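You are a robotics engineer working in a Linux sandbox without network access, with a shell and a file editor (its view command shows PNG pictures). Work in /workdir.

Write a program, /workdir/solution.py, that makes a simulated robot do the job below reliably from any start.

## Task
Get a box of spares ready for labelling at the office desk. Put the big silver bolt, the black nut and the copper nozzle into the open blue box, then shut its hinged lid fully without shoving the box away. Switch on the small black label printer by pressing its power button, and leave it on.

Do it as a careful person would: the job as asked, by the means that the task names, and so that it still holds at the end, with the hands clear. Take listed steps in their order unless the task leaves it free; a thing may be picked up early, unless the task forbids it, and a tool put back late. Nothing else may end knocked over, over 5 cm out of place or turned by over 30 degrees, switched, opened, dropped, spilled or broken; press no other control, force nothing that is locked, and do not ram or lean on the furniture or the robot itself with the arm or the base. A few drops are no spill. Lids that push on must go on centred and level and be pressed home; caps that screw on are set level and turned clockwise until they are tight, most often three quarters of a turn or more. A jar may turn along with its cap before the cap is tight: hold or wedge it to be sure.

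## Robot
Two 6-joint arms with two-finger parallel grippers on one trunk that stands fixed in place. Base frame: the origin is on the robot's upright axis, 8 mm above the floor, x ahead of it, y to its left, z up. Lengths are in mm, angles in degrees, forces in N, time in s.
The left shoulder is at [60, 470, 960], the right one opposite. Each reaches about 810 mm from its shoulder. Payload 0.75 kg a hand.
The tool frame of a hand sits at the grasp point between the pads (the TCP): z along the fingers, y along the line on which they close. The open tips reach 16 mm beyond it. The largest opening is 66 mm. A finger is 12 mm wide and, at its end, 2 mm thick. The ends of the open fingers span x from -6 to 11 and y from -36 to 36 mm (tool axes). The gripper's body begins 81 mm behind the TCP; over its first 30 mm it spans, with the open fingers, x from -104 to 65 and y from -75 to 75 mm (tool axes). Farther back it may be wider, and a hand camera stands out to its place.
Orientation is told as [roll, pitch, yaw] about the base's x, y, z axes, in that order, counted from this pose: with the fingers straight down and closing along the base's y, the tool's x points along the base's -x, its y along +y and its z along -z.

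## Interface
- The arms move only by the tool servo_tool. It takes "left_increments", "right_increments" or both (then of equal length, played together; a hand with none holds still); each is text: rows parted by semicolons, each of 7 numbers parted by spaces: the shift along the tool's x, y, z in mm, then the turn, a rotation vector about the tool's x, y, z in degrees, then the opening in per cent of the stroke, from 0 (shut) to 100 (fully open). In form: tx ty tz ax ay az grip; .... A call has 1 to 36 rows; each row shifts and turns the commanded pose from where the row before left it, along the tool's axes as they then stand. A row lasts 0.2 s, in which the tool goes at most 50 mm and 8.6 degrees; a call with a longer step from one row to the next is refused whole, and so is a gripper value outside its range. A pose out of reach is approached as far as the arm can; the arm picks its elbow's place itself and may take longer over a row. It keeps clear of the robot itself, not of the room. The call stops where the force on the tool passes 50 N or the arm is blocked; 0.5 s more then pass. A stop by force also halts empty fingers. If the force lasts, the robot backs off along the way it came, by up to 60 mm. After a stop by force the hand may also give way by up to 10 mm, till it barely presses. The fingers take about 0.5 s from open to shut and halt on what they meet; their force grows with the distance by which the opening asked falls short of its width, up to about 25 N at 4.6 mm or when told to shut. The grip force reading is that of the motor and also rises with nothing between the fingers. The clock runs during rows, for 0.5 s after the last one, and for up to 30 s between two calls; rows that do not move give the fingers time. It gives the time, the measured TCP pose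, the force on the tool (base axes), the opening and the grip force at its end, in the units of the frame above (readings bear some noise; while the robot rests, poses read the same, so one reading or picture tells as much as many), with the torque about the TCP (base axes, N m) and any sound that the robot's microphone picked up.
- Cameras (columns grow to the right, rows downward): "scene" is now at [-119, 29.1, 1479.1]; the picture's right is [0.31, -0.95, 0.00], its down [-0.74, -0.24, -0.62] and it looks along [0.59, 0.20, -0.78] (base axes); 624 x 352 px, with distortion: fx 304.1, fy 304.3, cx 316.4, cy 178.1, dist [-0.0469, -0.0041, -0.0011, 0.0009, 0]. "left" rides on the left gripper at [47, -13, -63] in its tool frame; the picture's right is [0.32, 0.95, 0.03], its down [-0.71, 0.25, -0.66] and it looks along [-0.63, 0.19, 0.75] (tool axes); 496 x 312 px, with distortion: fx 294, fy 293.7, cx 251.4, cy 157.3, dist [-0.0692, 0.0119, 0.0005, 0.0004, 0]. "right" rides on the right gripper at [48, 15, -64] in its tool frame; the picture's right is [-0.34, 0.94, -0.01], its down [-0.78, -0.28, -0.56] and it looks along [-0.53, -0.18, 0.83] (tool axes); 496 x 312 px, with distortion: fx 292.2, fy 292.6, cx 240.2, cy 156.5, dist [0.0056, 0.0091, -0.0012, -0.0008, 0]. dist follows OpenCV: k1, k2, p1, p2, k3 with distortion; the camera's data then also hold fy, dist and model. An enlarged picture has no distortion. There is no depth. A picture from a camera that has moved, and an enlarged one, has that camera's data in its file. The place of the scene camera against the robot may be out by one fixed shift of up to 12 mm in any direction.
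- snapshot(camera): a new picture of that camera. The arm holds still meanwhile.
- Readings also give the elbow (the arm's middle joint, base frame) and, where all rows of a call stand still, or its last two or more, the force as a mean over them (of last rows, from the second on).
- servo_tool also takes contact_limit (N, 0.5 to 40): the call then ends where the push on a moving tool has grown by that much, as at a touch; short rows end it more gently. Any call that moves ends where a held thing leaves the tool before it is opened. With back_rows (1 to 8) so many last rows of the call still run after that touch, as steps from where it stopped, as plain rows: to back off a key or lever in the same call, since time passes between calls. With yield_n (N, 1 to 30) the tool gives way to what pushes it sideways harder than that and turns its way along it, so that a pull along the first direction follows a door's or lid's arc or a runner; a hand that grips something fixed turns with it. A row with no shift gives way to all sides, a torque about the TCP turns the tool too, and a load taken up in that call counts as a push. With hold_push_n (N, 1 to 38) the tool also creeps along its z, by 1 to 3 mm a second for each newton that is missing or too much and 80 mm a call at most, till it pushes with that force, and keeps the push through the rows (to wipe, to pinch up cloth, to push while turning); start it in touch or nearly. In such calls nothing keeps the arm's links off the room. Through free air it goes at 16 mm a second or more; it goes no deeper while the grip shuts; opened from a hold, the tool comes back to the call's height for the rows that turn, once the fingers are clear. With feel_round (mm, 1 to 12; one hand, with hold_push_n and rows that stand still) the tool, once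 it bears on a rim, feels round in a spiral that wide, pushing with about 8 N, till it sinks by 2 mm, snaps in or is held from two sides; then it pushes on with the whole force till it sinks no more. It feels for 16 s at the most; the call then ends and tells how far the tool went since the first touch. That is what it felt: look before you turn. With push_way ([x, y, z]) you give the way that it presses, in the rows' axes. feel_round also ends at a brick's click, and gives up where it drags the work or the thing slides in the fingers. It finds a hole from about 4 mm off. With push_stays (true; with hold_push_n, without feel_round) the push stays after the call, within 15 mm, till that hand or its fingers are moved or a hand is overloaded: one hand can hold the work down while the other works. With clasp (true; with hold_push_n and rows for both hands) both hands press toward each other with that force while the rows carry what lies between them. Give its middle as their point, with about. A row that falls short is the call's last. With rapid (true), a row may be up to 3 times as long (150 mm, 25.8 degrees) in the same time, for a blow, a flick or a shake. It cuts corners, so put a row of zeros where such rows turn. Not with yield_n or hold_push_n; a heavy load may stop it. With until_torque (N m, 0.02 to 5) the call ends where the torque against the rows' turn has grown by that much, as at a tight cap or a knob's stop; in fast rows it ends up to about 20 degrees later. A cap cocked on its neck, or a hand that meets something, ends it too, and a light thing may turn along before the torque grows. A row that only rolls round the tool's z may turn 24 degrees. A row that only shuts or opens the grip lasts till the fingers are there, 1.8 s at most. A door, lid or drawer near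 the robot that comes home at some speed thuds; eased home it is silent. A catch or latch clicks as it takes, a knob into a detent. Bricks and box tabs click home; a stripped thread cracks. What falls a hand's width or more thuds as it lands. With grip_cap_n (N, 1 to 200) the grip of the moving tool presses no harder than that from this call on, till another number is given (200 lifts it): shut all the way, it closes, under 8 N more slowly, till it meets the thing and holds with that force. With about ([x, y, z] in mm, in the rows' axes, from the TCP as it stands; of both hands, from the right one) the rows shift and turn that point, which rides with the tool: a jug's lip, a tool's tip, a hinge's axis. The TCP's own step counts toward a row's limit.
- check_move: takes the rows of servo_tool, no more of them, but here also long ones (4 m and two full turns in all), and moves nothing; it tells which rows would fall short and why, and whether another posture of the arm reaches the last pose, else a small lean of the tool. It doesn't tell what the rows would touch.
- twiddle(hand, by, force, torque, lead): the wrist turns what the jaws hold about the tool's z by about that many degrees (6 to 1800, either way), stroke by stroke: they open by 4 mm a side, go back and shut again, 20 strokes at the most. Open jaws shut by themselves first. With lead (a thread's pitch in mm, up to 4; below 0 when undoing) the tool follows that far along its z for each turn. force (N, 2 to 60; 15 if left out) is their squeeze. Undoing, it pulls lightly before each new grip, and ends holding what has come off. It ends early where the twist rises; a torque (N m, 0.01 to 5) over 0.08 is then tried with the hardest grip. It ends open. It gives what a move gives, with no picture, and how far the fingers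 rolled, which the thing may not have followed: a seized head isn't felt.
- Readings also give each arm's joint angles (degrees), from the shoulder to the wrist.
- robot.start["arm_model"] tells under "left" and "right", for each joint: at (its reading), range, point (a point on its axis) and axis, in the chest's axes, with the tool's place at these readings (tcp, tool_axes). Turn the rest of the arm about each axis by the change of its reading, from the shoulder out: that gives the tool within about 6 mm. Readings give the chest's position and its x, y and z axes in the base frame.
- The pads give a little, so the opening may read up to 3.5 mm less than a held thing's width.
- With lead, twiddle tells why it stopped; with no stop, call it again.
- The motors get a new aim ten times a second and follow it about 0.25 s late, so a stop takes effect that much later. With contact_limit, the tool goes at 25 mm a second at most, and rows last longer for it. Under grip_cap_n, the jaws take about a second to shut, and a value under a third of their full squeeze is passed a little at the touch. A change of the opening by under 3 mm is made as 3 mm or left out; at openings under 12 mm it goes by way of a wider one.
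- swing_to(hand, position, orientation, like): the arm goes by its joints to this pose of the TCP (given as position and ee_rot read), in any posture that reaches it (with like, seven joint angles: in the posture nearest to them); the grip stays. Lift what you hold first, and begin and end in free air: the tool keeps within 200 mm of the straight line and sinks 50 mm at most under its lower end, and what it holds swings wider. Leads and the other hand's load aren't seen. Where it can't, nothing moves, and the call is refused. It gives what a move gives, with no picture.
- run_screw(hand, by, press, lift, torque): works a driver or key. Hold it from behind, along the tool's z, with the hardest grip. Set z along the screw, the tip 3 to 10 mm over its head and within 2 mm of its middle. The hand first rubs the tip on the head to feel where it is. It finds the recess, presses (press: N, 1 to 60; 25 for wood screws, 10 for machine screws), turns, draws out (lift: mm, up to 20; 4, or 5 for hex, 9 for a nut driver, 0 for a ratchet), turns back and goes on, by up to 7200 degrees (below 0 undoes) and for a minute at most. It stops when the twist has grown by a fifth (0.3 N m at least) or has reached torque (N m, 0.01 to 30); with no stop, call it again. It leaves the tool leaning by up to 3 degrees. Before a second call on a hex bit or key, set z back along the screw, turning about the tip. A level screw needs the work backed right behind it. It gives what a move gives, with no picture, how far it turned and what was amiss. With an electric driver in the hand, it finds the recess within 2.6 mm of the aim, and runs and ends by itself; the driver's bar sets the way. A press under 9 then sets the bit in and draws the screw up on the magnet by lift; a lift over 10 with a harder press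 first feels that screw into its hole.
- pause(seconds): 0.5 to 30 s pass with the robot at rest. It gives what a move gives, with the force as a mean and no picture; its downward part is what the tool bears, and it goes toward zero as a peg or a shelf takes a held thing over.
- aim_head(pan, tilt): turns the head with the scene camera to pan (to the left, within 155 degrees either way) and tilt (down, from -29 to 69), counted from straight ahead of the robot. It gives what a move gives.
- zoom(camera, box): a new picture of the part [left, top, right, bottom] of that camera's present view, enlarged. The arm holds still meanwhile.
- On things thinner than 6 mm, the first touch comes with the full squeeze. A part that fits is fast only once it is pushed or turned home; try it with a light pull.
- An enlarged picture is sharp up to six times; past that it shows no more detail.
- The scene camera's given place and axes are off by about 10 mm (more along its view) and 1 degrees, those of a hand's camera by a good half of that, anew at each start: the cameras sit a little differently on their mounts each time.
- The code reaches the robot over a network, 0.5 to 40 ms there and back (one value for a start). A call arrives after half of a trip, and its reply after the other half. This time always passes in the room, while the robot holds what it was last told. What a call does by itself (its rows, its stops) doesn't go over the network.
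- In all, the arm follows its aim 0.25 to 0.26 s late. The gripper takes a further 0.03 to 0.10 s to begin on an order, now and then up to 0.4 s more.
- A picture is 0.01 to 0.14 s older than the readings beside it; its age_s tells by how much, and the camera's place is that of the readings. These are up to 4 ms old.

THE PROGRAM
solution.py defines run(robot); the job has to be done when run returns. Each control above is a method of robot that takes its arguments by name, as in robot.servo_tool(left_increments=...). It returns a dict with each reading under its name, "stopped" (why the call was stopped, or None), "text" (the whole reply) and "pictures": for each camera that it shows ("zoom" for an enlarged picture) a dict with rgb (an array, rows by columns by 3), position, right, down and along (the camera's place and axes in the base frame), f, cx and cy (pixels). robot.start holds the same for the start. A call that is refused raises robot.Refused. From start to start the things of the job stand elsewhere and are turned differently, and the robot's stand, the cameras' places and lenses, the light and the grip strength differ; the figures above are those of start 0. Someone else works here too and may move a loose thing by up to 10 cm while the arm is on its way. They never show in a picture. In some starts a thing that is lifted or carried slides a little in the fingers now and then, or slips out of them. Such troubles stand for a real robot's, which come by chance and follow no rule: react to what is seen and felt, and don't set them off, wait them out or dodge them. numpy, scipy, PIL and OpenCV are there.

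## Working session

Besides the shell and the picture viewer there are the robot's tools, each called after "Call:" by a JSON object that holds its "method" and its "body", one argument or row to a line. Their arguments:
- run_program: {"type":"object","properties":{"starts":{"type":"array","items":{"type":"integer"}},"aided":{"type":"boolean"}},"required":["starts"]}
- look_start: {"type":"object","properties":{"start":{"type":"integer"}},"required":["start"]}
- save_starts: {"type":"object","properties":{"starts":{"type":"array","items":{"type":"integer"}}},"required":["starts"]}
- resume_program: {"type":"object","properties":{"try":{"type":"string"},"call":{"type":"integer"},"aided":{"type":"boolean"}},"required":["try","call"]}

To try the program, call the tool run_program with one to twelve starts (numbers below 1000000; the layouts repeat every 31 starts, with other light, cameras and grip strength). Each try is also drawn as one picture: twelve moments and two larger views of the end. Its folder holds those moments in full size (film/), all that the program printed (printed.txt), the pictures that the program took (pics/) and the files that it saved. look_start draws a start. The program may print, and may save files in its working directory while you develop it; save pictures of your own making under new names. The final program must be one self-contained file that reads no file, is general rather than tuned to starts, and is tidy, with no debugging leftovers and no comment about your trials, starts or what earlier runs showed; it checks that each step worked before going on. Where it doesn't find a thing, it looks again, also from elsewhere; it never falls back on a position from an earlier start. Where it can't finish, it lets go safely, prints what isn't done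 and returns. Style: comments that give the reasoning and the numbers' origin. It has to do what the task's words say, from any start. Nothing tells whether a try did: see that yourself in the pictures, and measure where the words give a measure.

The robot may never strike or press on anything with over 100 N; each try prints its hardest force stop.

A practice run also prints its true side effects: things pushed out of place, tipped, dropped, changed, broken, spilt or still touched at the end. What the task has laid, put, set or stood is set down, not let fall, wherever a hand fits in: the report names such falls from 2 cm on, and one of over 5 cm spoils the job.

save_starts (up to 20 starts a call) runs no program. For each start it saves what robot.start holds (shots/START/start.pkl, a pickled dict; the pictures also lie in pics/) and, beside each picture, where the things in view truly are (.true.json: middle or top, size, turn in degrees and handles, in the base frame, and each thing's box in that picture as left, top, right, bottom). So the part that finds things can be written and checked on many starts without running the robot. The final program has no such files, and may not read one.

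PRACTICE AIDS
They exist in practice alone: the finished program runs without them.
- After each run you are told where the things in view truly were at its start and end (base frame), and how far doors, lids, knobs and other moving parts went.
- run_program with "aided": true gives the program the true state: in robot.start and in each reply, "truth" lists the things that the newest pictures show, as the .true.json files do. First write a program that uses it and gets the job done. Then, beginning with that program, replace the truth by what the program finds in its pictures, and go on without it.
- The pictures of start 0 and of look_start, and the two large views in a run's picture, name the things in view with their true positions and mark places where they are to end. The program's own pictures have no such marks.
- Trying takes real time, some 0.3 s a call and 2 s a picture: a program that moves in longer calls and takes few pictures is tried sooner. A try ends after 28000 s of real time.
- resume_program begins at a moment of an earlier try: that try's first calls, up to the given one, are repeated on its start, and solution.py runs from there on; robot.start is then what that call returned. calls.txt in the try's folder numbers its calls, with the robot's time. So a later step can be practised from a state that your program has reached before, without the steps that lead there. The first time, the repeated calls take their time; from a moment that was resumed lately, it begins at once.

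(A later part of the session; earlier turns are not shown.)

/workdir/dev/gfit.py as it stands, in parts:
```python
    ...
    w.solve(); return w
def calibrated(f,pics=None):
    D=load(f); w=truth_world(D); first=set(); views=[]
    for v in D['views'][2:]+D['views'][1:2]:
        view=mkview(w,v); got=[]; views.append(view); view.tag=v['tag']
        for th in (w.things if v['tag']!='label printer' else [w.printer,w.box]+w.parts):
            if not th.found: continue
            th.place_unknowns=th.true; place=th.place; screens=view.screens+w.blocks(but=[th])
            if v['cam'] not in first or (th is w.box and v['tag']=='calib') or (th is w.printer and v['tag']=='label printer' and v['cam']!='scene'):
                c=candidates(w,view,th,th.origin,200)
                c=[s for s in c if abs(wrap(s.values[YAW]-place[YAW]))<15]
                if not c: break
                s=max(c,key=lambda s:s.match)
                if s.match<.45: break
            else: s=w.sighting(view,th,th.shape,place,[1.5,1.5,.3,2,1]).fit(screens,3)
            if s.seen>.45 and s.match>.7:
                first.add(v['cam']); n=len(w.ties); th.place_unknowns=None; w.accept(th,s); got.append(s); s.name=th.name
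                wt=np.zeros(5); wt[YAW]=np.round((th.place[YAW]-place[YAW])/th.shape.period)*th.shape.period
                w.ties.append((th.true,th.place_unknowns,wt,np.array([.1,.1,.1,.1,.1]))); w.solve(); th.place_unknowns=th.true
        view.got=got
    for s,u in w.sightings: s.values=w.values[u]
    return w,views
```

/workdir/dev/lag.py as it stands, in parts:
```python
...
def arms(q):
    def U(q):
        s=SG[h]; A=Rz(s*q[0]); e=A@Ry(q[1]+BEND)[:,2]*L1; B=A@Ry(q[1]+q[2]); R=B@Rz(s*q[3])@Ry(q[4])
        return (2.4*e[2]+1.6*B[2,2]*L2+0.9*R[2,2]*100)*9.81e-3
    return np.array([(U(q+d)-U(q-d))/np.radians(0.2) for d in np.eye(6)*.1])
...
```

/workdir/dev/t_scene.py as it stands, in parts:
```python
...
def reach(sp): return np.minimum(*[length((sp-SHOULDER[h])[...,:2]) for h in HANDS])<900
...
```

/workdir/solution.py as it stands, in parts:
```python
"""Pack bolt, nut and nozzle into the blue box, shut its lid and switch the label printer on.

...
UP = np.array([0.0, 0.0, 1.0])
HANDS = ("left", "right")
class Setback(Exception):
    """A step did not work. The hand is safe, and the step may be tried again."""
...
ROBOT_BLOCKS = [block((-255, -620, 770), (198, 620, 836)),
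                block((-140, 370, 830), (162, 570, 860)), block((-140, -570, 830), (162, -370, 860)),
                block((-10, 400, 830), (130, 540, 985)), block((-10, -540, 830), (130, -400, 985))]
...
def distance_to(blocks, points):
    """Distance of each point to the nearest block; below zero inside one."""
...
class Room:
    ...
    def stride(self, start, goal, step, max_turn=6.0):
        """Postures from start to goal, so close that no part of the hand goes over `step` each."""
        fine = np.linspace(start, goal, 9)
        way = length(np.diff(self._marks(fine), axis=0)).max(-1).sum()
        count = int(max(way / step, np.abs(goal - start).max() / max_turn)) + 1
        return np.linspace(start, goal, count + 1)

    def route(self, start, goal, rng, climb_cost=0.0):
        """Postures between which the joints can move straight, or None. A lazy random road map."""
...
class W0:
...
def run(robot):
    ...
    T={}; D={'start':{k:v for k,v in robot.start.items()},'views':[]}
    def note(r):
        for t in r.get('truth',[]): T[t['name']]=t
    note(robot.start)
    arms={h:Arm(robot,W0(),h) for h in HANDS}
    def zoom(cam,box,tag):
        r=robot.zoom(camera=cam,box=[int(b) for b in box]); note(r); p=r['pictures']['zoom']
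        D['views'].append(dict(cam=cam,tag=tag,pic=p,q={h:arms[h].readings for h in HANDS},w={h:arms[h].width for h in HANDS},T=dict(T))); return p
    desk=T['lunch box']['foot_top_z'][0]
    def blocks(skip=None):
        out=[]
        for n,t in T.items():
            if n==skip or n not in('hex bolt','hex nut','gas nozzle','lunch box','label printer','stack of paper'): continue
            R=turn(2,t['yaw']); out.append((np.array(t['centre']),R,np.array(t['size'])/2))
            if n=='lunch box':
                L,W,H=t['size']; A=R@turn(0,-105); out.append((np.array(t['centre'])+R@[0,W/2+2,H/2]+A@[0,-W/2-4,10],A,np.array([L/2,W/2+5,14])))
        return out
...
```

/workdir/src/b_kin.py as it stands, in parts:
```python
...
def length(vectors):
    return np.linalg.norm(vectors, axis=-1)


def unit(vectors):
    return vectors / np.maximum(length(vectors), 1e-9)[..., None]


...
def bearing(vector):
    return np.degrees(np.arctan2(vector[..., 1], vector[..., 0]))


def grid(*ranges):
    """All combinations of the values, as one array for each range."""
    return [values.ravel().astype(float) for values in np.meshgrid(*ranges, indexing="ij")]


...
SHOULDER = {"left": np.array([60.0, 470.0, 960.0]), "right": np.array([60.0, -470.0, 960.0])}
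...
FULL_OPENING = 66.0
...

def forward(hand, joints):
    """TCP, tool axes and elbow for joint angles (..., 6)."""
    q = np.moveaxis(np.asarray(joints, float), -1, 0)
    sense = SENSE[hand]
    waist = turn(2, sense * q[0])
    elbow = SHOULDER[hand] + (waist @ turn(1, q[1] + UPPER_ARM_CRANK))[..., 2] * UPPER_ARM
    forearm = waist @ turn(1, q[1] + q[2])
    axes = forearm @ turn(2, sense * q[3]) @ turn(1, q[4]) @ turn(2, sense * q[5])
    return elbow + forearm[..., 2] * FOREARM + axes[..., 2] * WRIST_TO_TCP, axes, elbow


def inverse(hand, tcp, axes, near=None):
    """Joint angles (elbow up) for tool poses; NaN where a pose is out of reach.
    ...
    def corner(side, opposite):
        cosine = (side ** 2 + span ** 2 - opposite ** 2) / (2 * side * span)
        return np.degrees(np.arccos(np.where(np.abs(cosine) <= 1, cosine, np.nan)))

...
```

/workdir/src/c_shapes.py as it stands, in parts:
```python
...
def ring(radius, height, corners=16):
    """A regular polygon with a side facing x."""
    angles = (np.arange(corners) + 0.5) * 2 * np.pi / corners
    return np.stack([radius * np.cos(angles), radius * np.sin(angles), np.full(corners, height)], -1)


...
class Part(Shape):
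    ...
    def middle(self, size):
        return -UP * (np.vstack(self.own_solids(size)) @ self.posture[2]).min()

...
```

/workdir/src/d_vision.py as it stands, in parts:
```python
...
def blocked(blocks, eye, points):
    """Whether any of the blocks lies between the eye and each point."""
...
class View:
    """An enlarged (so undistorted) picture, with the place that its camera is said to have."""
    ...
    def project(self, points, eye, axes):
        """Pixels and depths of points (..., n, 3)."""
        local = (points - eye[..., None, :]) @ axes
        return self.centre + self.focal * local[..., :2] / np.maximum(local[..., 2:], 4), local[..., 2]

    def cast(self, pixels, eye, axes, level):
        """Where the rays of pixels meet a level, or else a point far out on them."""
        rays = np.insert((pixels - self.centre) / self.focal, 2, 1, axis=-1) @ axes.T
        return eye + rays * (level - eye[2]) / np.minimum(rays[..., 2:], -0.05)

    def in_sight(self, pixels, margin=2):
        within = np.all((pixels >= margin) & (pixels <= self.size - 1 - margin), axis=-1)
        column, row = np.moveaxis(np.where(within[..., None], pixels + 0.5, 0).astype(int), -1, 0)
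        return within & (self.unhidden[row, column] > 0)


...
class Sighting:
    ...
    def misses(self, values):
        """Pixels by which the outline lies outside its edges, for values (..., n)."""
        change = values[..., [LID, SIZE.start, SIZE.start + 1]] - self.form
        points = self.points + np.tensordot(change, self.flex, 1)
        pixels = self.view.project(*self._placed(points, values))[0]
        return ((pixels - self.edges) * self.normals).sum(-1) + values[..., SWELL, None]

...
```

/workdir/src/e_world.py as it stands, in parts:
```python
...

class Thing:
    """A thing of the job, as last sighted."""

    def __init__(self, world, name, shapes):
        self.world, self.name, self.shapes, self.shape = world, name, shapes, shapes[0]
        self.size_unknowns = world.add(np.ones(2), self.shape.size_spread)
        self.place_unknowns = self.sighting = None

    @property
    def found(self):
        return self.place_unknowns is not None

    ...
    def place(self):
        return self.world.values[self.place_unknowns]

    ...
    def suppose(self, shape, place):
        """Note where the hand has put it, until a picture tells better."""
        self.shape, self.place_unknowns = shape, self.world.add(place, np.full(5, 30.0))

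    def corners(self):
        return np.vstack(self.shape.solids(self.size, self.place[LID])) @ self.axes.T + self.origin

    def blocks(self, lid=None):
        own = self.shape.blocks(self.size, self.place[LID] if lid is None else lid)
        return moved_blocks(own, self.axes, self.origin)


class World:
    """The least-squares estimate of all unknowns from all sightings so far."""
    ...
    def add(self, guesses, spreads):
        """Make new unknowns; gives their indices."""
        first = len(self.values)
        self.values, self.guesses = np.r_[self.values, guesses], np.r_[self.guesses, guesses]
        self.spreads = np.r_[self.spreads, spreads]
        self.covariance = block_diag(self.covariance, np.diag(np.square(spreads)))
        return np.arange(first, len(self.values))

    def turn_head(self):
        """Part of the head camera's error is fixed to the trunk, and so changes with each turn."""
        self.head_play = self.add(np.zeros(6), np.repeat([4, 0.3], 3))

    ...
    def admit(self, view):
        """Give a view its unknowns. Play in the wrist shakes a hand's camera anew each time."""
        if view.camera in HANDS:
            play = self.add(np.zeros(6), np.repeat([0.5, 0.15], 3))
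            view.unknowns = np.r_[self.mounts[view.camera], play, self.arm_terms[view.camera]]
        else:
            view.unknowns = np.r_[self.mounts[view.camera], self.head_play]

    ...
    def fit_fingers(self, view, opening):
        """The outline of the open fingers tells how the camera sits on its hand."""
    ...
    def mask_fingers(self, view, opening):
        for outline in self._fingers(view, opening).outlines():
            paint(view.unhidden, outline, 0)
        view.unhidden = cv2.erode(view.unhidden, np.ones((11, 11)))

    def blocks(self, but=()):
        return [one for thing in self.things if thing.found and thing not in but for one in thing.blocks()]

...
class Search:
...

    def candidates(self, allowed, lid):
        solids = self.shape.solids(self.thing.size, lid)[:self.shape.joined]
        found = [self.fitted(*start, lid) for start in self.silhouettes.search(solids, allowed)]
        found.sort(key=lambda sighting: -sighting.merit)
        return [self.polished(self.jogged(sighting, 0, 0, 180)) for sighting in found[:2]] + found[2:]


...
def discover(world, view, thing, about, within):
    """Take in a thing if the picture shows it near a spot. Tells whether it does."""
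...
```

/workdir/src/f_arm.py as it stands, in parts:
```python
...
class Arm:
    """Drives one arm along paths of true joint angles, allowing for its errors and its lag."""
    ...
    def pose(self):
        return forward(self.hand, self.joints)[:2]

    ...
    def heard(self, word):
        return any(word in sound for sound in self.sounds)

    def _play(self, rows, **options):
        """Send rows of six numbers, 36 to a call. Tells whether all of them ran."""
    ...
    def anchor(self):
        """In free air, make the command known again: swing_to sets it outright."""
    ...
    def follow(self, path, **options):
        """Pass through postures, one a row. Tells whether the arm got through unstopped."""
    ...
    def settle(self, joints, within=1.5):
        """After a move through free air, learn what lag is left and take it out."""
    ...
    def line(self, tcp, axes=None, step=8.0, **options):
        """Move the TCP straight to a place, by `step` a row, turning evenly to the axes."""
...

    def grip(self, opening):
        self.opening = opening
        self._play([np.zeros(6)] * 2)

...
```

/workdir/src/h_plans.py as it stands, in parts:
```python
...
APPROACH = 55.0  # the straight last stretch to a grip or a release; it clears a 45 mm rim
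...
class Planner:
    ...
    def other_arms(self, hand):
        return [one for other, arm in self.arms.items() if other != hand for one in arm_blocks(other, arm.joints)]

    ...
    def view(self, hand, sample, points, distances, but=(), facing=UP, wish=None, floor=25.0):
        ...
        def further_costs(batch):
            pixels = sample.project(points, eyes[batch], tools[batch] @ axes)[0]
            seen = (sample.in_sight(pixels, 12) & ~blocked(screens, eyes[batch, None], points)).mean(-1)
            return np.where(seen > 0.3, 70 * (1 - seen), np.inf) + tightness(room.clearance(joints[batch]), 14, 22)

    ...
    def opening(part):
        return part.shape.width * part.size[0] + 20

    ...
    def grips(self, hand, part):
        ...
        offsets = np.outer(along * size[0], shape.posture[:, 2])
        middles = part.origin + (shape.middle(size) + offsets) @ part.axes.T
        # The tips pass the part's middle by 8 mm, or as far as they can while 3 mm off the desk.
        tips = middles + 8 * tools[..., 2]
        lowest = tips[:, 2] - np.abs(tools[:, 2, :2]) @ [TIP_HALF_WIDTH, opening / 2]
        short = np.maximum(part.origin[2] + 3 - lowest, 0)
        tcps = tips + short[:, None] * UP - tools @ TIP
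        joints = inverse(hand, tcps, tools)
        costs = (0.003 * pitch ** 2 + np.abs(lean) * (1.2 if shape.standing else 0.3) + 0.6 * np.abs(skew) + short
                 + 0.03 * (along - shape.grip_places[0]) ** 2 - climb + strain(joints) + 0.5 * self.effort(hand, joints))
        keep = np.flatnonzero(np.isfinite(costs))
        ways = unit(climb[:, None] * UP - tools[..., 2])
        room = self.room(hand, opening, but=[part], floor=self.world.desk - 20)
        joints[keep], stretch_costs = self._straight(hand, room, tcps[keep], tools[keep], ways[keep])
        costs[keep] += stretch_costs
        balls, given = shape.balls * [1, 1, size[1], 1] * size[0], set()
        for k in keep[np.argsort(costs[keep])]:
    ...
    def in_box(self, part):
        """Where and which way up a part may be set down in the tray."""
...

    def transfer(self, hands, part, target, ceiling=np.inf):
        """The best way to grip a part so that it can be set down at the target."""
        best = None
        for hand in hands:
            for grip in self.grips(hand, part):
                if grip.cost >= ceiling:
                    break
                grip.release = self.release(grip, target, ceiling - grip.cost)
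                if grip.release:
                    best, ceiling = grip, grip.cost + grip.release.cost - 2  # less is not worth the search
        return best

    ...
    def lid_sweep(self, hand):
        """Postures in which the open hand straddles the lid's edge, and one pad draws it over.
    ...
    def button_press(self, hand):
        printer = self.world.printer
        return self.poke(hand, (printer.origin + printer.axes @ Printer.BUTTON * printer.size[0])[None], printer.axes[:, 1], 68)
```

```bash
cd /workdir; cat > src/i_scout.py <<'E'
# ---------------------------------------------------------------------------- getting about and looking

class Scout:
    """Takes the arms from place to place, and finds things with the three cameras."""

    def __init__(self, robot):
        self.robot, self.world = robot, World()
        self.arms = {hand: Arm(robot, self.world, hand) for hand in HANDS}
        self.planner = Planner(self.world, self.arms)
        self.rng = np.random.default_rng(0)
        self.parked, self.calibrated = set(), set()
        self.whole = {}  # each camera's latest whole picture
        for camera in ("scene",) + HANDS:
            self.picture(camera)

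    def picture(self, camera, middle=None, radius=None):
        """A whole picture, or the part of it within `radius` of a point, enlarged up to six times."""
        size = np.array(self.robot.start["pictures"][camera]["rgb"].shape[1::-1])
        centre = half = size / 2
        if middle is not None:
            whole = self.whole[camera]
            (pixel,), (depth,) = whole.project(middle[None], *self.world.camera(whole))
            half = half * np.clip(radius * whole.focal / max(depth, 1) / half[1], 1 / 6, 1)
            centre = np.clip(pixel, half, size - half)
        box = np.round(np.r_[centre - half, centre + half]).astype(int).tolist()
        arm = self.arms.get(camera)
        view = View(camera, self.robot.zoom(camera=camera, box=box)["pictures"]["zoom"], arm and arm.readings)
        self.world.admit(view)
        view.screens = ROBOT_BLOCKS + self.planner.other_arms(camera)
        if middle is None:
            self.whole[camera] = view
            if arm:
                self.world.fit_fingers(view, arm.width)
        if arm:
            self.world.mask_fingers(view, arm.width)
        return view

    def head_picture(self, middle, radius):
        whole = self.whole["scene"]
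        if not whole.in_sight(whole.project(middle[None], *self.world.camera(whole))[0], 25)[0]:
            way = middle - whole.eye
            self.robot.aim_head(pan=float(np.clip(bearing(way), -150, 150)),
                                tilt=float(min(np.degrees(np.arctan2(-way[2], length(way[:2]))), 68)))
            self.world.turn_head()
            self.picture("scene")
        return self.picture("scene", middle, radius)

    def travel(self, hand, joints, grip=None):
        """Go round all that is known to a posture. A load is carried low, in case it slips."""
        arm, world = self.arms[hand], self.world
        # Until box and printer are found, keep higher than they stand.
        over = 60 if world.box.found and world.printer.found else 150 if world.box.found else 210
        lowest = min(arm.pose[0][2], forward(hand, joints)[0][2])
        room = self.planner.room(hand, arm.width, but=[grip and grip.part], more=self.planner.other_arms(hand),
                                 load=grip and grip.load, floor=np.clip(lowest - 55, world.desk, world.desk + over))
        arm.anchor()
        stations = room.route(arm.joints, joints, self.rng, climb_cost=1.0 if grip else 0.0)
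        if stations is None:
            raise Setback(f"no free way for the {hand} hand")
        self.parked.discard(hand)
        # Each station comes twice, so that the trailing arm does not cut the corner.
        path = [posture for a, b in zip(stations, stations[1:]) for posture in (*room.stride(a, b, 30)[1:], b)]
        if not (arm.follow(path) and arm.settle(joints)):
            raise Setback(f"the {hand} arm was stopped: {arm.reply['stopped']}")

    def park(self, hand, spots, weights):
        self.travel(hand, self.planner.park(hand, self.whole["scene"].eye, spots, weights))
        self.parked.add(hand)

    def withdraw(self, hands):
        """Fold arms away from the things."""
        spots = np.vstack([thing.origin + ring(60, 30) for thing in self.world.things if thing.found])
        for hand in hands:
            if hand not in self.parked:
                self.park(hand, spots, np.ones(len(spots)))

    def hand_picture(self, hand, points, distances, **options):
        """Bring a hand's camera to where it sees the points, and take a picture."""
        self.withdraw(set(HANDS) - {hand})
        arm = self.arms[hand]
        plan = self.planner.view(hand, self.whole[hand], points, distances, **options)
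        if plan is None:
            raise Setback(f"the {hand} hand finds no place to look from")
        self.travel(hand, plan.joints)
        arm.grip(FULL_OPENING)
        return self.picture(hand)

    def recognise(self, view, thing, about, within):
        """Look for a thing near a spot; the likely candidates get an enlarged picture each."""
        tried = []
        for sighting in candidates(self.world, view, thing, about, within):
            spot, span = np.r_[sighting.values[:2], self.world.desk], thing.shape.span
            if sighting.match > 0.45 and len(tried) < 2 and all(length(spot - other) > span / 2 for other in tried):
                tried.append(spot)
                closer = self.picture(view.camera, spot + thing.shape.height * UP, 35 + 0.65 * span)
                if discover(self.world, closer, thing, spot, span):
                    return True
        return False

    def resight(self, view, thing):
        """Whether a picture shows a thing where it was, or else shifted by a hand's breadth."""
        return (confirm(self.world, view, thing) is thing.sighting
                or discover(self.world, view, thing, thing.origin, SHIFTED))

    def calibrate(self, hand):
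        """Three pictures of a big thing, with the wrist turned differently, tell the arm's errors."""
        if hand in self.calibrated:
            return
        world, sighted = self.world, 0
        far = length(world.box.origin - SHOULDER[hand]) > 900
        mark = world.printer if far and world.printer.found else world.box
        for roll, twist in ((-25, -70), (25, 0), (25, 70), (-15, 0), (0, -35), (0, 35)):
            view = self.hand_picture(
                hand, mark.corners(), (340, 420, 520), but=[mark], floor=150,
                wish=lambda joints: 0.25 * np.abs(joints[:, [3, 5]] - (roll, twist)).sum(-1))
            if self.resight(view, mark) if sighted else discover(world, view, mark, mark.origin, SHIFTED):
                sighted += 1
                for thing in world.things:
                    if thing.found and thing is not mark:
                        confirm(world, view, thing)
            if sighted == 3:
                break
        if sighted < 2:
            mark.forget()
            raise Setback(f"the {hand} hand does not see the {mark.name}")
        self.calibrated.add(hand)

    def search(self, thing, about, spread):
        """Comb the desk round a spot: with the head, then with the hands where that sees nothing."""
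        world = self.world
        x, y = grid(range(-520, 521, 40), range(-520, 521, 40))
        spots = np.c_[about[0] + x, about[1] + y, np.full(len(x), world.desk + 20)]
        chances = np.exp(-(x * x + y * y) / spread ** 2) + 0.02 * (np.hypot(x, y) < 520)
        chances *= np.min([length(spots - SHOULDER[hand]) for hand in HANDS], axis=0) < 950
        chances *= distance_to(ROBOT_BLOCKS, spots + 40 * UP) > 0
        for hand in HANDS:
            self.park(hand, spots, chances)
        neighbours = length(spots[:, None] - spots) < 150
        for by_hand in (False, True)[:1 + world.box.found]:
            open_spots = by_hand | ~blocked(ROBOT_BLOCKS + self.planner.other_arms("scene") + world.blocks(), self.whole["scene"].eye, spots)
            for _ in range(8):
                best = np.argmax(open_spots * (neighbours @ (chances * open_spots)))
                patch = neighbours[best] & open_spots & (chances > 0.2 * chances[neighbours[best]].max())
                if not patch.any():
                    break
                if by_hand:
                    hand = nearer_hands(spots[best])[0]
                    self.calibrate(hand)
                    try:
                        view = self.hand_picture(hand, spots[patch], (300, 400, 500), floor=150)
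                    except Setback:
                        chances[patch] *= 0.05
                        continue
                else:
                    view = self.head_picture(spots[best], 100 + thing.shape.span)
                if self.recognise(view, thing, spots[best] - 20 * UP, 400):
                    return
                eye, axes = world.camera(view)
                seen = view.in_sight(view.project(spots, eye, axes)[0], 25)
                for aside in ring(30, 0, 4):
                    seen &= ~blocked(view.screens + world.blocks(), eye, spots + aside)
                chances[seen] *= 0.05
                chances[patch] *= 0.6
        raise Setback(f"the {thing.name} is not to be seen")

    def find(self, thing):
        """Make sure that a thing's place is known."""
        world, whole = self.world, self.whole["scene"]
        if thing.found:
            return
        if thing.last_seen is not None:
            about, spread = thing.last_seen, SHIFTED
        elif world.box.found:
            about, spread = world.box.origin, 350.0
        else:
            about, spread = whole.cast(whole.size / 2, *world.camera(whole), world.desk), 450.0
        if not self.recognise(self.head_picture(about, spread), thing, about, 1.3 * spread):
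            self.search(thing, about, spread)

    def survey(self):
        """Clear the head's view and find all things that can be found."""
        world, whole = self.world, self.whole["scene"]
        spots = whole.cast(np.transpose(grid(*np.linspace(0.2, 0.8, 14) * whole.size[:, None])), *world.camera(whole), world.desk)
        for hand in HANDS:
            self.park(hand, spots, 1.0 - blocked(ROBOT_BLOCKS, whole.eye, spots))


E
cat > src/j_job.py <<'E'
# ---------------------------------------------------------------------------- the job

class Job(Scout):
    """The steps of the job. Each one checks its result, and raises a Setback if that is amiss."""

    def attempt(self, step, *arguments, tries=6):
        for _ in range(tries):
            try:
                step(*arguments)
                return True
            except (Setback, self.robot.Refused) as setback:
                print(f"Trying again: {setback}")
        return False

    def take_stock(self):
        for thing in self.world.things:
            self.find(thing)

    def inspect(self, hand, thing, distances, **options):
        """Get a thing's exact place from near by."""
        self.calibrate(hand)
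        for factor in (1, 1.7):
            view = self.hand_picture(hand, thing.corners(), factor * np.array(distances), but=[thing], **options)
            before = thing.origin
            if self.resight(view, thing):
                if length(thing.origin - before) > 35:
                    raise Setback(f"the {thing.name} has been moved")
                return view
        thing.forget()
        raise Setback(f"the {thing.name} is not where it was")

    def last_look(self, hand, thing):
        """How far a thing has got from its known place, just before the hand goes in."""
        view, before = self.picture(hand), thing.origin
        sighting = confirm(self.world, view, thing)
        if sighting is not thing.sighting and sighting.seen > 0.5 and sighting.match < 0.5:
            if not discover(self.world, view, thing, before, SHIFTED):
                thing.forget()
            raise Setback(f"the {thing.name} has been moved")
        return thing.origin - before

    def pick(self, grip):
        arm, part = self.arms[grip.hand], grip.part
        arm.grip(self.planner.opening(part))
        self.travel(grip.hand, grip.hover)
        tcp = grip.tcp + self.last_look(grip.hand, part)
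        if arm.reach(tcp, grip.axes):
            arm.grip(0.0)
        if not self.holds(grip):
            arm.grip(self.planner.opening(part))
        arm.line(tcp + APPROACH * grip.way, grip.axes)
        if not self.holds(grip):
            part.forget()
            raise Setback(f"the fingers did not get the {part.name}")

    def holds(self, grip):
        arm, part = self.arms[grip.hand], grip.part
        return arm.opening == 0 and -8 < arm.width - part.shape.width * part.size[0] < 6

    def put(self, grip, target):
        arm, part = self.arms[grip.hand], grip.part
        release = grip.release
        self.travel(grip.hand, release.hover, grip)
        tcp = release.tcp + self.last_look(grip.hand, self.world.box)
        arm.reach(tcp + 1.5 * UP, release.axes)
        arm.grip(release.opening)
        part.suppose(target.shape, release.place)
        arm.line(tcp + APPROACH * release.way, release.axes)

    def pack(self, part):
        world, planner = self.world, self.planner
        self.find(world.box)
        self.find(part)
        grip = planner.transfer(nearer_hands(world.box.origin), part, planner.in_box(part))
        if grip is None:
            raise Setback(f"no way to take the {part.name}")
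        self.inspect(grip.hand, part, (160, 200), wish=lambda joints: 0.1 * length(joints - grip.hover))
        target = planner.in_box(part)
        grip = planner.transfer([grip.hand], part, target)
        if grip is None:
            raise Setback(f"no way to take the {part.name}")
        self.pick(grip)
        try:
            self.put(grip, target)
        except Setback:
            part.forget()
            raise
        view = self.hand_picture(grip.hand, world.box.origin + ring(75, 10) @ world.box.axes.T * 0.7, (230, 290))
        self.resight(view, world.box)
        self.resight(view, part)

    def best_plan(self, planner, what):
        plan = min(filter(None, map(planner, HANDS)), key=lambda plan: plan.cost, default=None)
        if plan is None:
            raise Setback(f"neither hand gets at the {what}")
        return plan

    def swing_lid(self):
        box = self.world.box
        self.find(box)
        hand = self.best_plan(self.planner.lid_sweep, "lid").hand
        self.inspect(hand, box, (300, 380))
        plan, arm = self.planner.lid_sweep(hand), self.arms[hand]
        self.travel(hand, plan.path[0])
        arm.sounds.clear()
        arm.follow([posture for a, b in zip(plan.path, plan.path[1:]) for posture in np.linspace(a, b, 3)[1:]])
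        box.suppose(box.shape, box.place * [1, 1, 1, 1, 0] + [0, 0, 0, 0, 2.5])
        self.inspect(hand, box, (300, 380))

    def latch_lid(self):
        box = self.world.box
        plan = self.best_plan(self.planner.lid_press, "lid")
        arm = self.arms[plan.hand]
        self.calibrate(plan.hand)
        self.withdraw(set(HANDS) - {plan.hand})
        arm.grip(0.0)
        self.travel(plan.hand, plan.hover)
        if not arm.press(plan.tcp, plan.axes, -UP, np.arange(-8, 40, 3), 8):
            raise Setback("the lid's latch did not click")

    def switch_on(self):
        printer = self.world.printer
        self.find(printer)
        hand = self.best_plan(self.planner.button_press, "printer's button").hand
        self.inspect(hand, printer, (300, 380), facing=unit(UP - printer.axes[:, 1]))
        plan, arm = self.planner.button_press(hand), self.arms[hand]
        self.inspect(hand, printer, (230, 280), facing=unit(0.4 * UP - printer.axes[:, 1]),
                     wish=lambda joints: 0.1 * length(joints - plan.hover))
        plan = self.planner.button_press(hand)
        arm.grip(0.0)
        self.travel(hand, plan.hover)
        self.picture(hand)
        if not arm.press(plan.tcp, plan.axes, printer.axes[:, 1], np.arange(-6, 25, 1.2), 10):
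            raise Setback("the printer's button did not click")
        self.inspect(hand, printer, (230, 280), facing=unit(0.4 * UP - printer.axes[:, 1]))


def run(robot):
    job = Job(robot)
    job.survey()
    job.attempt(job.take_stock, tries=2)
    if all([job.attempt(job.pack, part, tries=3) for part in job.world.parts]):
        job.attempt(job.swing_lid, tries=1) and job.attempt(job.latch_lid, tries=1)
    job.attempt(job.switch_on, tries=2)
    job.attempt(job.withdraw, HANDS)
E
python - <<'E'
def sub(f,a,b):
    s=open(f).read(); assert s.count(a)>=1,(f,a); open(f,'w').write(s.replace(a,b,1))
f='/workdir/src/e_world.py'
sub(f,"self.place_unknowns = self.sighting = None","self.place_unknowns = self.sighting = self.last_seen = None")
sub(f,'''    def corners(self):''','''    def forget(self):
        if self.found:
            self.last_seen, self.place_unknowns = self.origin, None

    def corners(self):''')
sub(f,"class Thing:",'''SHIFTED = 150.0  # how far from its known place a thing may be: moved by 100 mm, and errors


class Thing:''')
f='/workdir/src/b_kin.py'
sub(f,"def forward(",'''def nearer_hands(point):
    return sorted(HANDS, key=lambda hand: length(point - SHOULDER[hand]))


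def forward(''')
f='/workdir/src/f_arm.py'
s=open(f).read()
s=s[:s.index("    def grip(self")]+'''    def reach(self, tcp, axes):
        """Go straight to a pose, the last bit slowly, and come to rest exactly there."""
        return (self.line(tcp, axes, step=6.0)
                and self.settle(inverse(self.hand, tcp, axes, near=self.joints), within=1.2))

    def press(self, tcp, axes, push, depths, most):
        """Aim ever deeper along `push` until something clicks or has given by `most`; back off.

        A soft arm that presses also veers aside and would drag the thing along, so each step
        takes that drift out.
        """
        start, aside = self.pose[0], np.zeros(3)
        self.reach(tcp + depths[0] * push, axes)
        self.sounds.clear()
        for depth in depths[1:]:
            joints = inverse(self.hand, tcp + depth * push + aside, axes, near=self.joints)
            if np.isnan(joints).any() or not self.follow([joints]) or self.heard("click"):
                break
            way = self.pose[0] - tcp
            if way @ push > most:
                break
            aside -= 0.6 * (way - (way @ push) * push)
        self.line(start, axes)
        return self.heard("click")

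    def grip(self, opening):
        if opening != self.opening:
            self.opening = opening
            self._play([np.zeros(6)] * 2)


'''
open(f,'w').write(s)
f='/workdir/src/h_plans.py'
sub(f,"seen = (sample.in_sight(pixels, 12)","seen = (sample.in_sight(pixels, 12)")
E
cat > dev/zdebug.py <<'E'


# ---- dev only
import pickle, time, traceback
_run = run
def run(robot):
    np.set_printoptions(precision=1, suppress=True, linewidth=200)
    L = open('log.txt', 'w', buffering=1); T = {}; D = {'views': [], 'calls': []}; J = []; now = [0.0]
    NAMES={'box':'lunch box','printer':'label printer','bolt':'hex bolt','nut':'hex nut','nozzle':'gas nozzle'}
    def log(*a): print('%3d %5.0f' % (len(D['calls']), now[0]), *a, file=L)
    def note(r):
        for t in r.get('truth', []):
            o = T.get(t['name'])
            if o and (length(np.subtract(o['centre'], t['centre'])) > 2 or o.get('now') != t.get('now')): log('   TRUTH', t['name'], o['centre'], '->', t['centre'], 'yaw', t.get('yaw'), 'tilt', t.get('tilt'), t.get('now', ''))
            T[t['name']] = t
    class R:
        start = robot.start; Refused = robot.Refused
        def __getattr__(s, n):
            def call(**k):
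                try: r = getattr(robot, n)(**k)
                except robot.Refused as e: log('   REFUSED', n, e); D['calls'].append((n, k, None)); raise
                note(r); now[0] = r.get('time_s', now[0])
                D['calls'].append((n, k, {a: b for a, b in r.items() if a not in ('text',)}))
                if r.get('stopped') or r.get('heard'): log('   EVENT', n, r.get('stopped'), r.get('heard'))
                return r
            return call
    note(robot.start); D['start'] = dict(robot.start)
    def brief(a): return getattr(a, 'name', None) or (a if isinstance(a, str) else getattr(getattr(a, 'part', None), 'name', ''))
    def hook(cls, name, before=None, after=None):
        f = getattr(cls, name)
        def g(*a, **k):
            if before: before(*a, **k)
            try: r = f(*a, **k)
            except Setback as e: log('  SETBACK in', name, e); raise
            if after: after(r, *a, **k)
            return r
        setattr(cls, name, g)
    for n in ('pack', 'pick', 'put', 'swing_lid', 'latch_lid', 'shut_lid', 'switch_on', 'calibrate', 'search', 'inspect', 'last_look', 'park', 'check_tray', 'relay'):
        if hasattr(Job, n): hook(Job, n, before=lambda s, *a, n=n, **k: log(n, *map(brief, a)))
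    views = []
    def pic(v, s, *a, **k): v.no = len(views); v.marks = []; views.append(v); log('  pic', v.no, v.camera, 'zoom' if len(a) > 1 else '')
    hook(Scout, 'picture', after=pic)
    def desc(s): return 'v%.2f m%.2f d%.2f c%.2f z%.1f' % (s.seen, s.match, s.detail, s.colour, s.surprise)
    def mark(s, ok):
        if hasattr(s, 'weights') and len(s.weights) == len(s.points) and hasattr(s.view, 'marks'): s.view.marks.append((s.edges + s.normals * s.misses(s.values)[:, None], s.weights / max(s.weights.max(), 1e-9), ok))
    def acc(r, w, th, s):
        if th.name == 'fingers': return
        t = T.get(NAMES[th.name]); mark(s, True)
        log('    +', th.name, 'up' if getattr(th.shape, 'standing', 0) else '', desc(s), np.r_[th.origin, th.place[3:]], 'tied' if w.ties and w.ties[-1][1][0] == th.place_unknowns[0] else 'new', 'err %s' % (th.origin - np.r_[t['centre'][:2], t['foot_top_z'][0]]) if t else '')
    hook(World, 'accept', after=acc)
    G = globals(); c0 = G['confirm']; k0 = G['candidates']
    def confirm(w, v, th, *a, **k):
        s = c0(w, v, th, *a, **k)
        if s is not th.sighting and s.seen > 0.1: log('    -', th.name, desc(s)); mark(s, False)
        return s
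    def candidates(w, v, th, *a, **k):
        c = k0(w, v, th, *a, **k); log('    ?', th.name, *['%s %s |' % (desc(s), s.values[[0, 1, 3]]) for s in c[:2]])
        for s in c[:1]: mark(s, False)
        return c
    G['confirm'] = confirm; G['candidates'] = candidates
    hook(Arm, 'grip', after=lambda r, a, o: o == 0 and log('    grip', a.hand, a.width))
    hook(Arm, 'reach', after=lambda r, a, tcp, ax: log('    reach', r, tcp, 'off', a.pose[0] - tcp, 'F', a.force))
    pressing = []
    hook(Arm, 'press', before=lambda a, tcp, *x, **k: pressing.append(tcp), after=lambda r, *x, **k: (pressing.clear(), log('    pressed', r)))
    hook(Arm, 'follow', after=lambda r, a, *x, **k: pressing and log('      at', a.pose[0] - pressing[0], 'F', a.force))
    hook(Planner, 'transfer', after=lambda g, *a, **k: log('    plan', g and '%s c%.0f+%.0f tilt %.0f/%.0f drop %.0f' % (g.hand, g.cost, g.release.cost, np.degrees(np.arccos(-g.axes[2, 2])), np.degrees(np.arccos(-g.release.axes[2, 2])), g.release.drop)))
    try: _run(R())
    except Exception: log(traceback.format_exc()); print(traceback.format_exc()[-600:])
    log('end cpu', time.process_time())
    if not getattr(robot, 'replay', False): pickle.dump(D, open('d.pkl', 'wb'))
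    pickle.dump([v.marks for v in views], open('marks.pkl', 'wb'))
E
cat > mk.sh <<'E'
#!/bin/bash
cd /workdir; cat src/[a-y]_*.py > solution.py; [ "$1" = final ] || cat dev/zdebug.py >> solution.py; python -m py_compile solution.py; rm -rf __pycache__; wc -l solution.py
E
chmod +x mk.sh; bash mk.sh
```

```text
1884 solution.py
```

Call:
{"method": "run_program", "body": {
  "starts": [28,4],
  "aided": true
}}

```text
start 28: the program ran to its end; ended at 288 s after 200 calls; force stops 0; side effects: none; picture: runs/014_start28/film.png
truly, at the start (base frame, mm): hex bolt middle [441.0, 0.0, 765.0], turned -172.0 degrees; lunch box middle [526.0, 242.0, 770.0], turned 24.0 degrees; hex nut middle [374.0, 99.0, 758.0], turned -93.0 degrees; gas nozzle middle [555.0, 20.0, 781.0], turned -17.0 degrees; lunch box lid middle [485.0, 337.0, 852.0], turned to 105.0 degrees (shut 0.0, open 105.0); label printer power button middle [578.0, -202.0, 833.0], slid to -0.0 (shut 0.0, open 2.0); delivery note middle [268.0, 351.0, 751.0], its own corners [[139.0, 350.0, 750.0], [225.0, 230.0, 750.0], [396.0, 352.0, 750.0], [310.0, 472.0, 750.0]], 100% lying open; label printer middle [672.0, -187.0, 815.0], turned -103.0 degrees
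truly, at the end (base frame, mm): hex bolt middle [527.0, 243.0, 769.0], turned -135.0 degrees; lunch box middle [526.0, 242.0, 770.0], turned 24.0 degrees; hex nut middle [478.0, 258.0, 761.0], turned 15.0 degrees; gas nozzle middle [594.0, 242.0, 785.0], turned -14.0 degrees; lunch box lid middle [526.0, 240.0, 813.0], turned to 0.8 degrees (shut 0.0, open 105.0); label printer power button middle [581.0, -204.0, 833.0], slid to -0.0 (shut 0.0, open 2.0)
truly, parts that move: lunch box lid turns from 0 (shut) to 105 (open) degrees: 105 at the start, 0.7 to 105 on the way, 0.8 at the end; label printer power button slides from 0 (shut) to 2 (open) mm: -0 at the start, -0 to 0.8 on the way, -0 at the end
Trying again: the nut has been moved

start 4: the program ran to its end; ended at 211 s after 137 calls; force stops 0; side effects: none; picture: runs/014_start4/film.png
truly, at the start (base frame, mm): hex bolt middle [289.0, -146.0, 763.0], turned 54.0 degrees; lunch box middle [468.0, -337.0, 770.0], turned 179.0 degrees; hex nut middle [385.0, -30.0, 755.0], turned -132.0 degrees; gas nozzle middle [236.0, -410.0, 778.0], turned -104.0 degrees; lunch box lid middle [467.0, -457.0, 865.0], turned to 105.0 degrees (shut 0.0, open 105.0); label printer middle [308.0, -600.0, 812.0], turned -89.0 degrees
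truly, at the end (base frame, mm): lunch box middle [468.0, -337.0, 770.0], turned 179.0 degrees; lunch box lid middle [468.0, -335.0, 819.0], turned to -0.0 degrees (shut 0.0, open 105.0); label printer middle [308.0, -600.0, 812.0], turned -89.0 degrees
truly, parts that move: lunch box lid turns from 0 (shut) to 105 (open) degrees: 105 at the start, -0 to 105 on the way, -0 at the end; label printer power button slides from 0 (shut) to 2 (open) mm: -0 at the start, -0 to -0 on the way, -0 at the end
Trying again: the printer is not where it was
Trying again: the printer is not where it was
```

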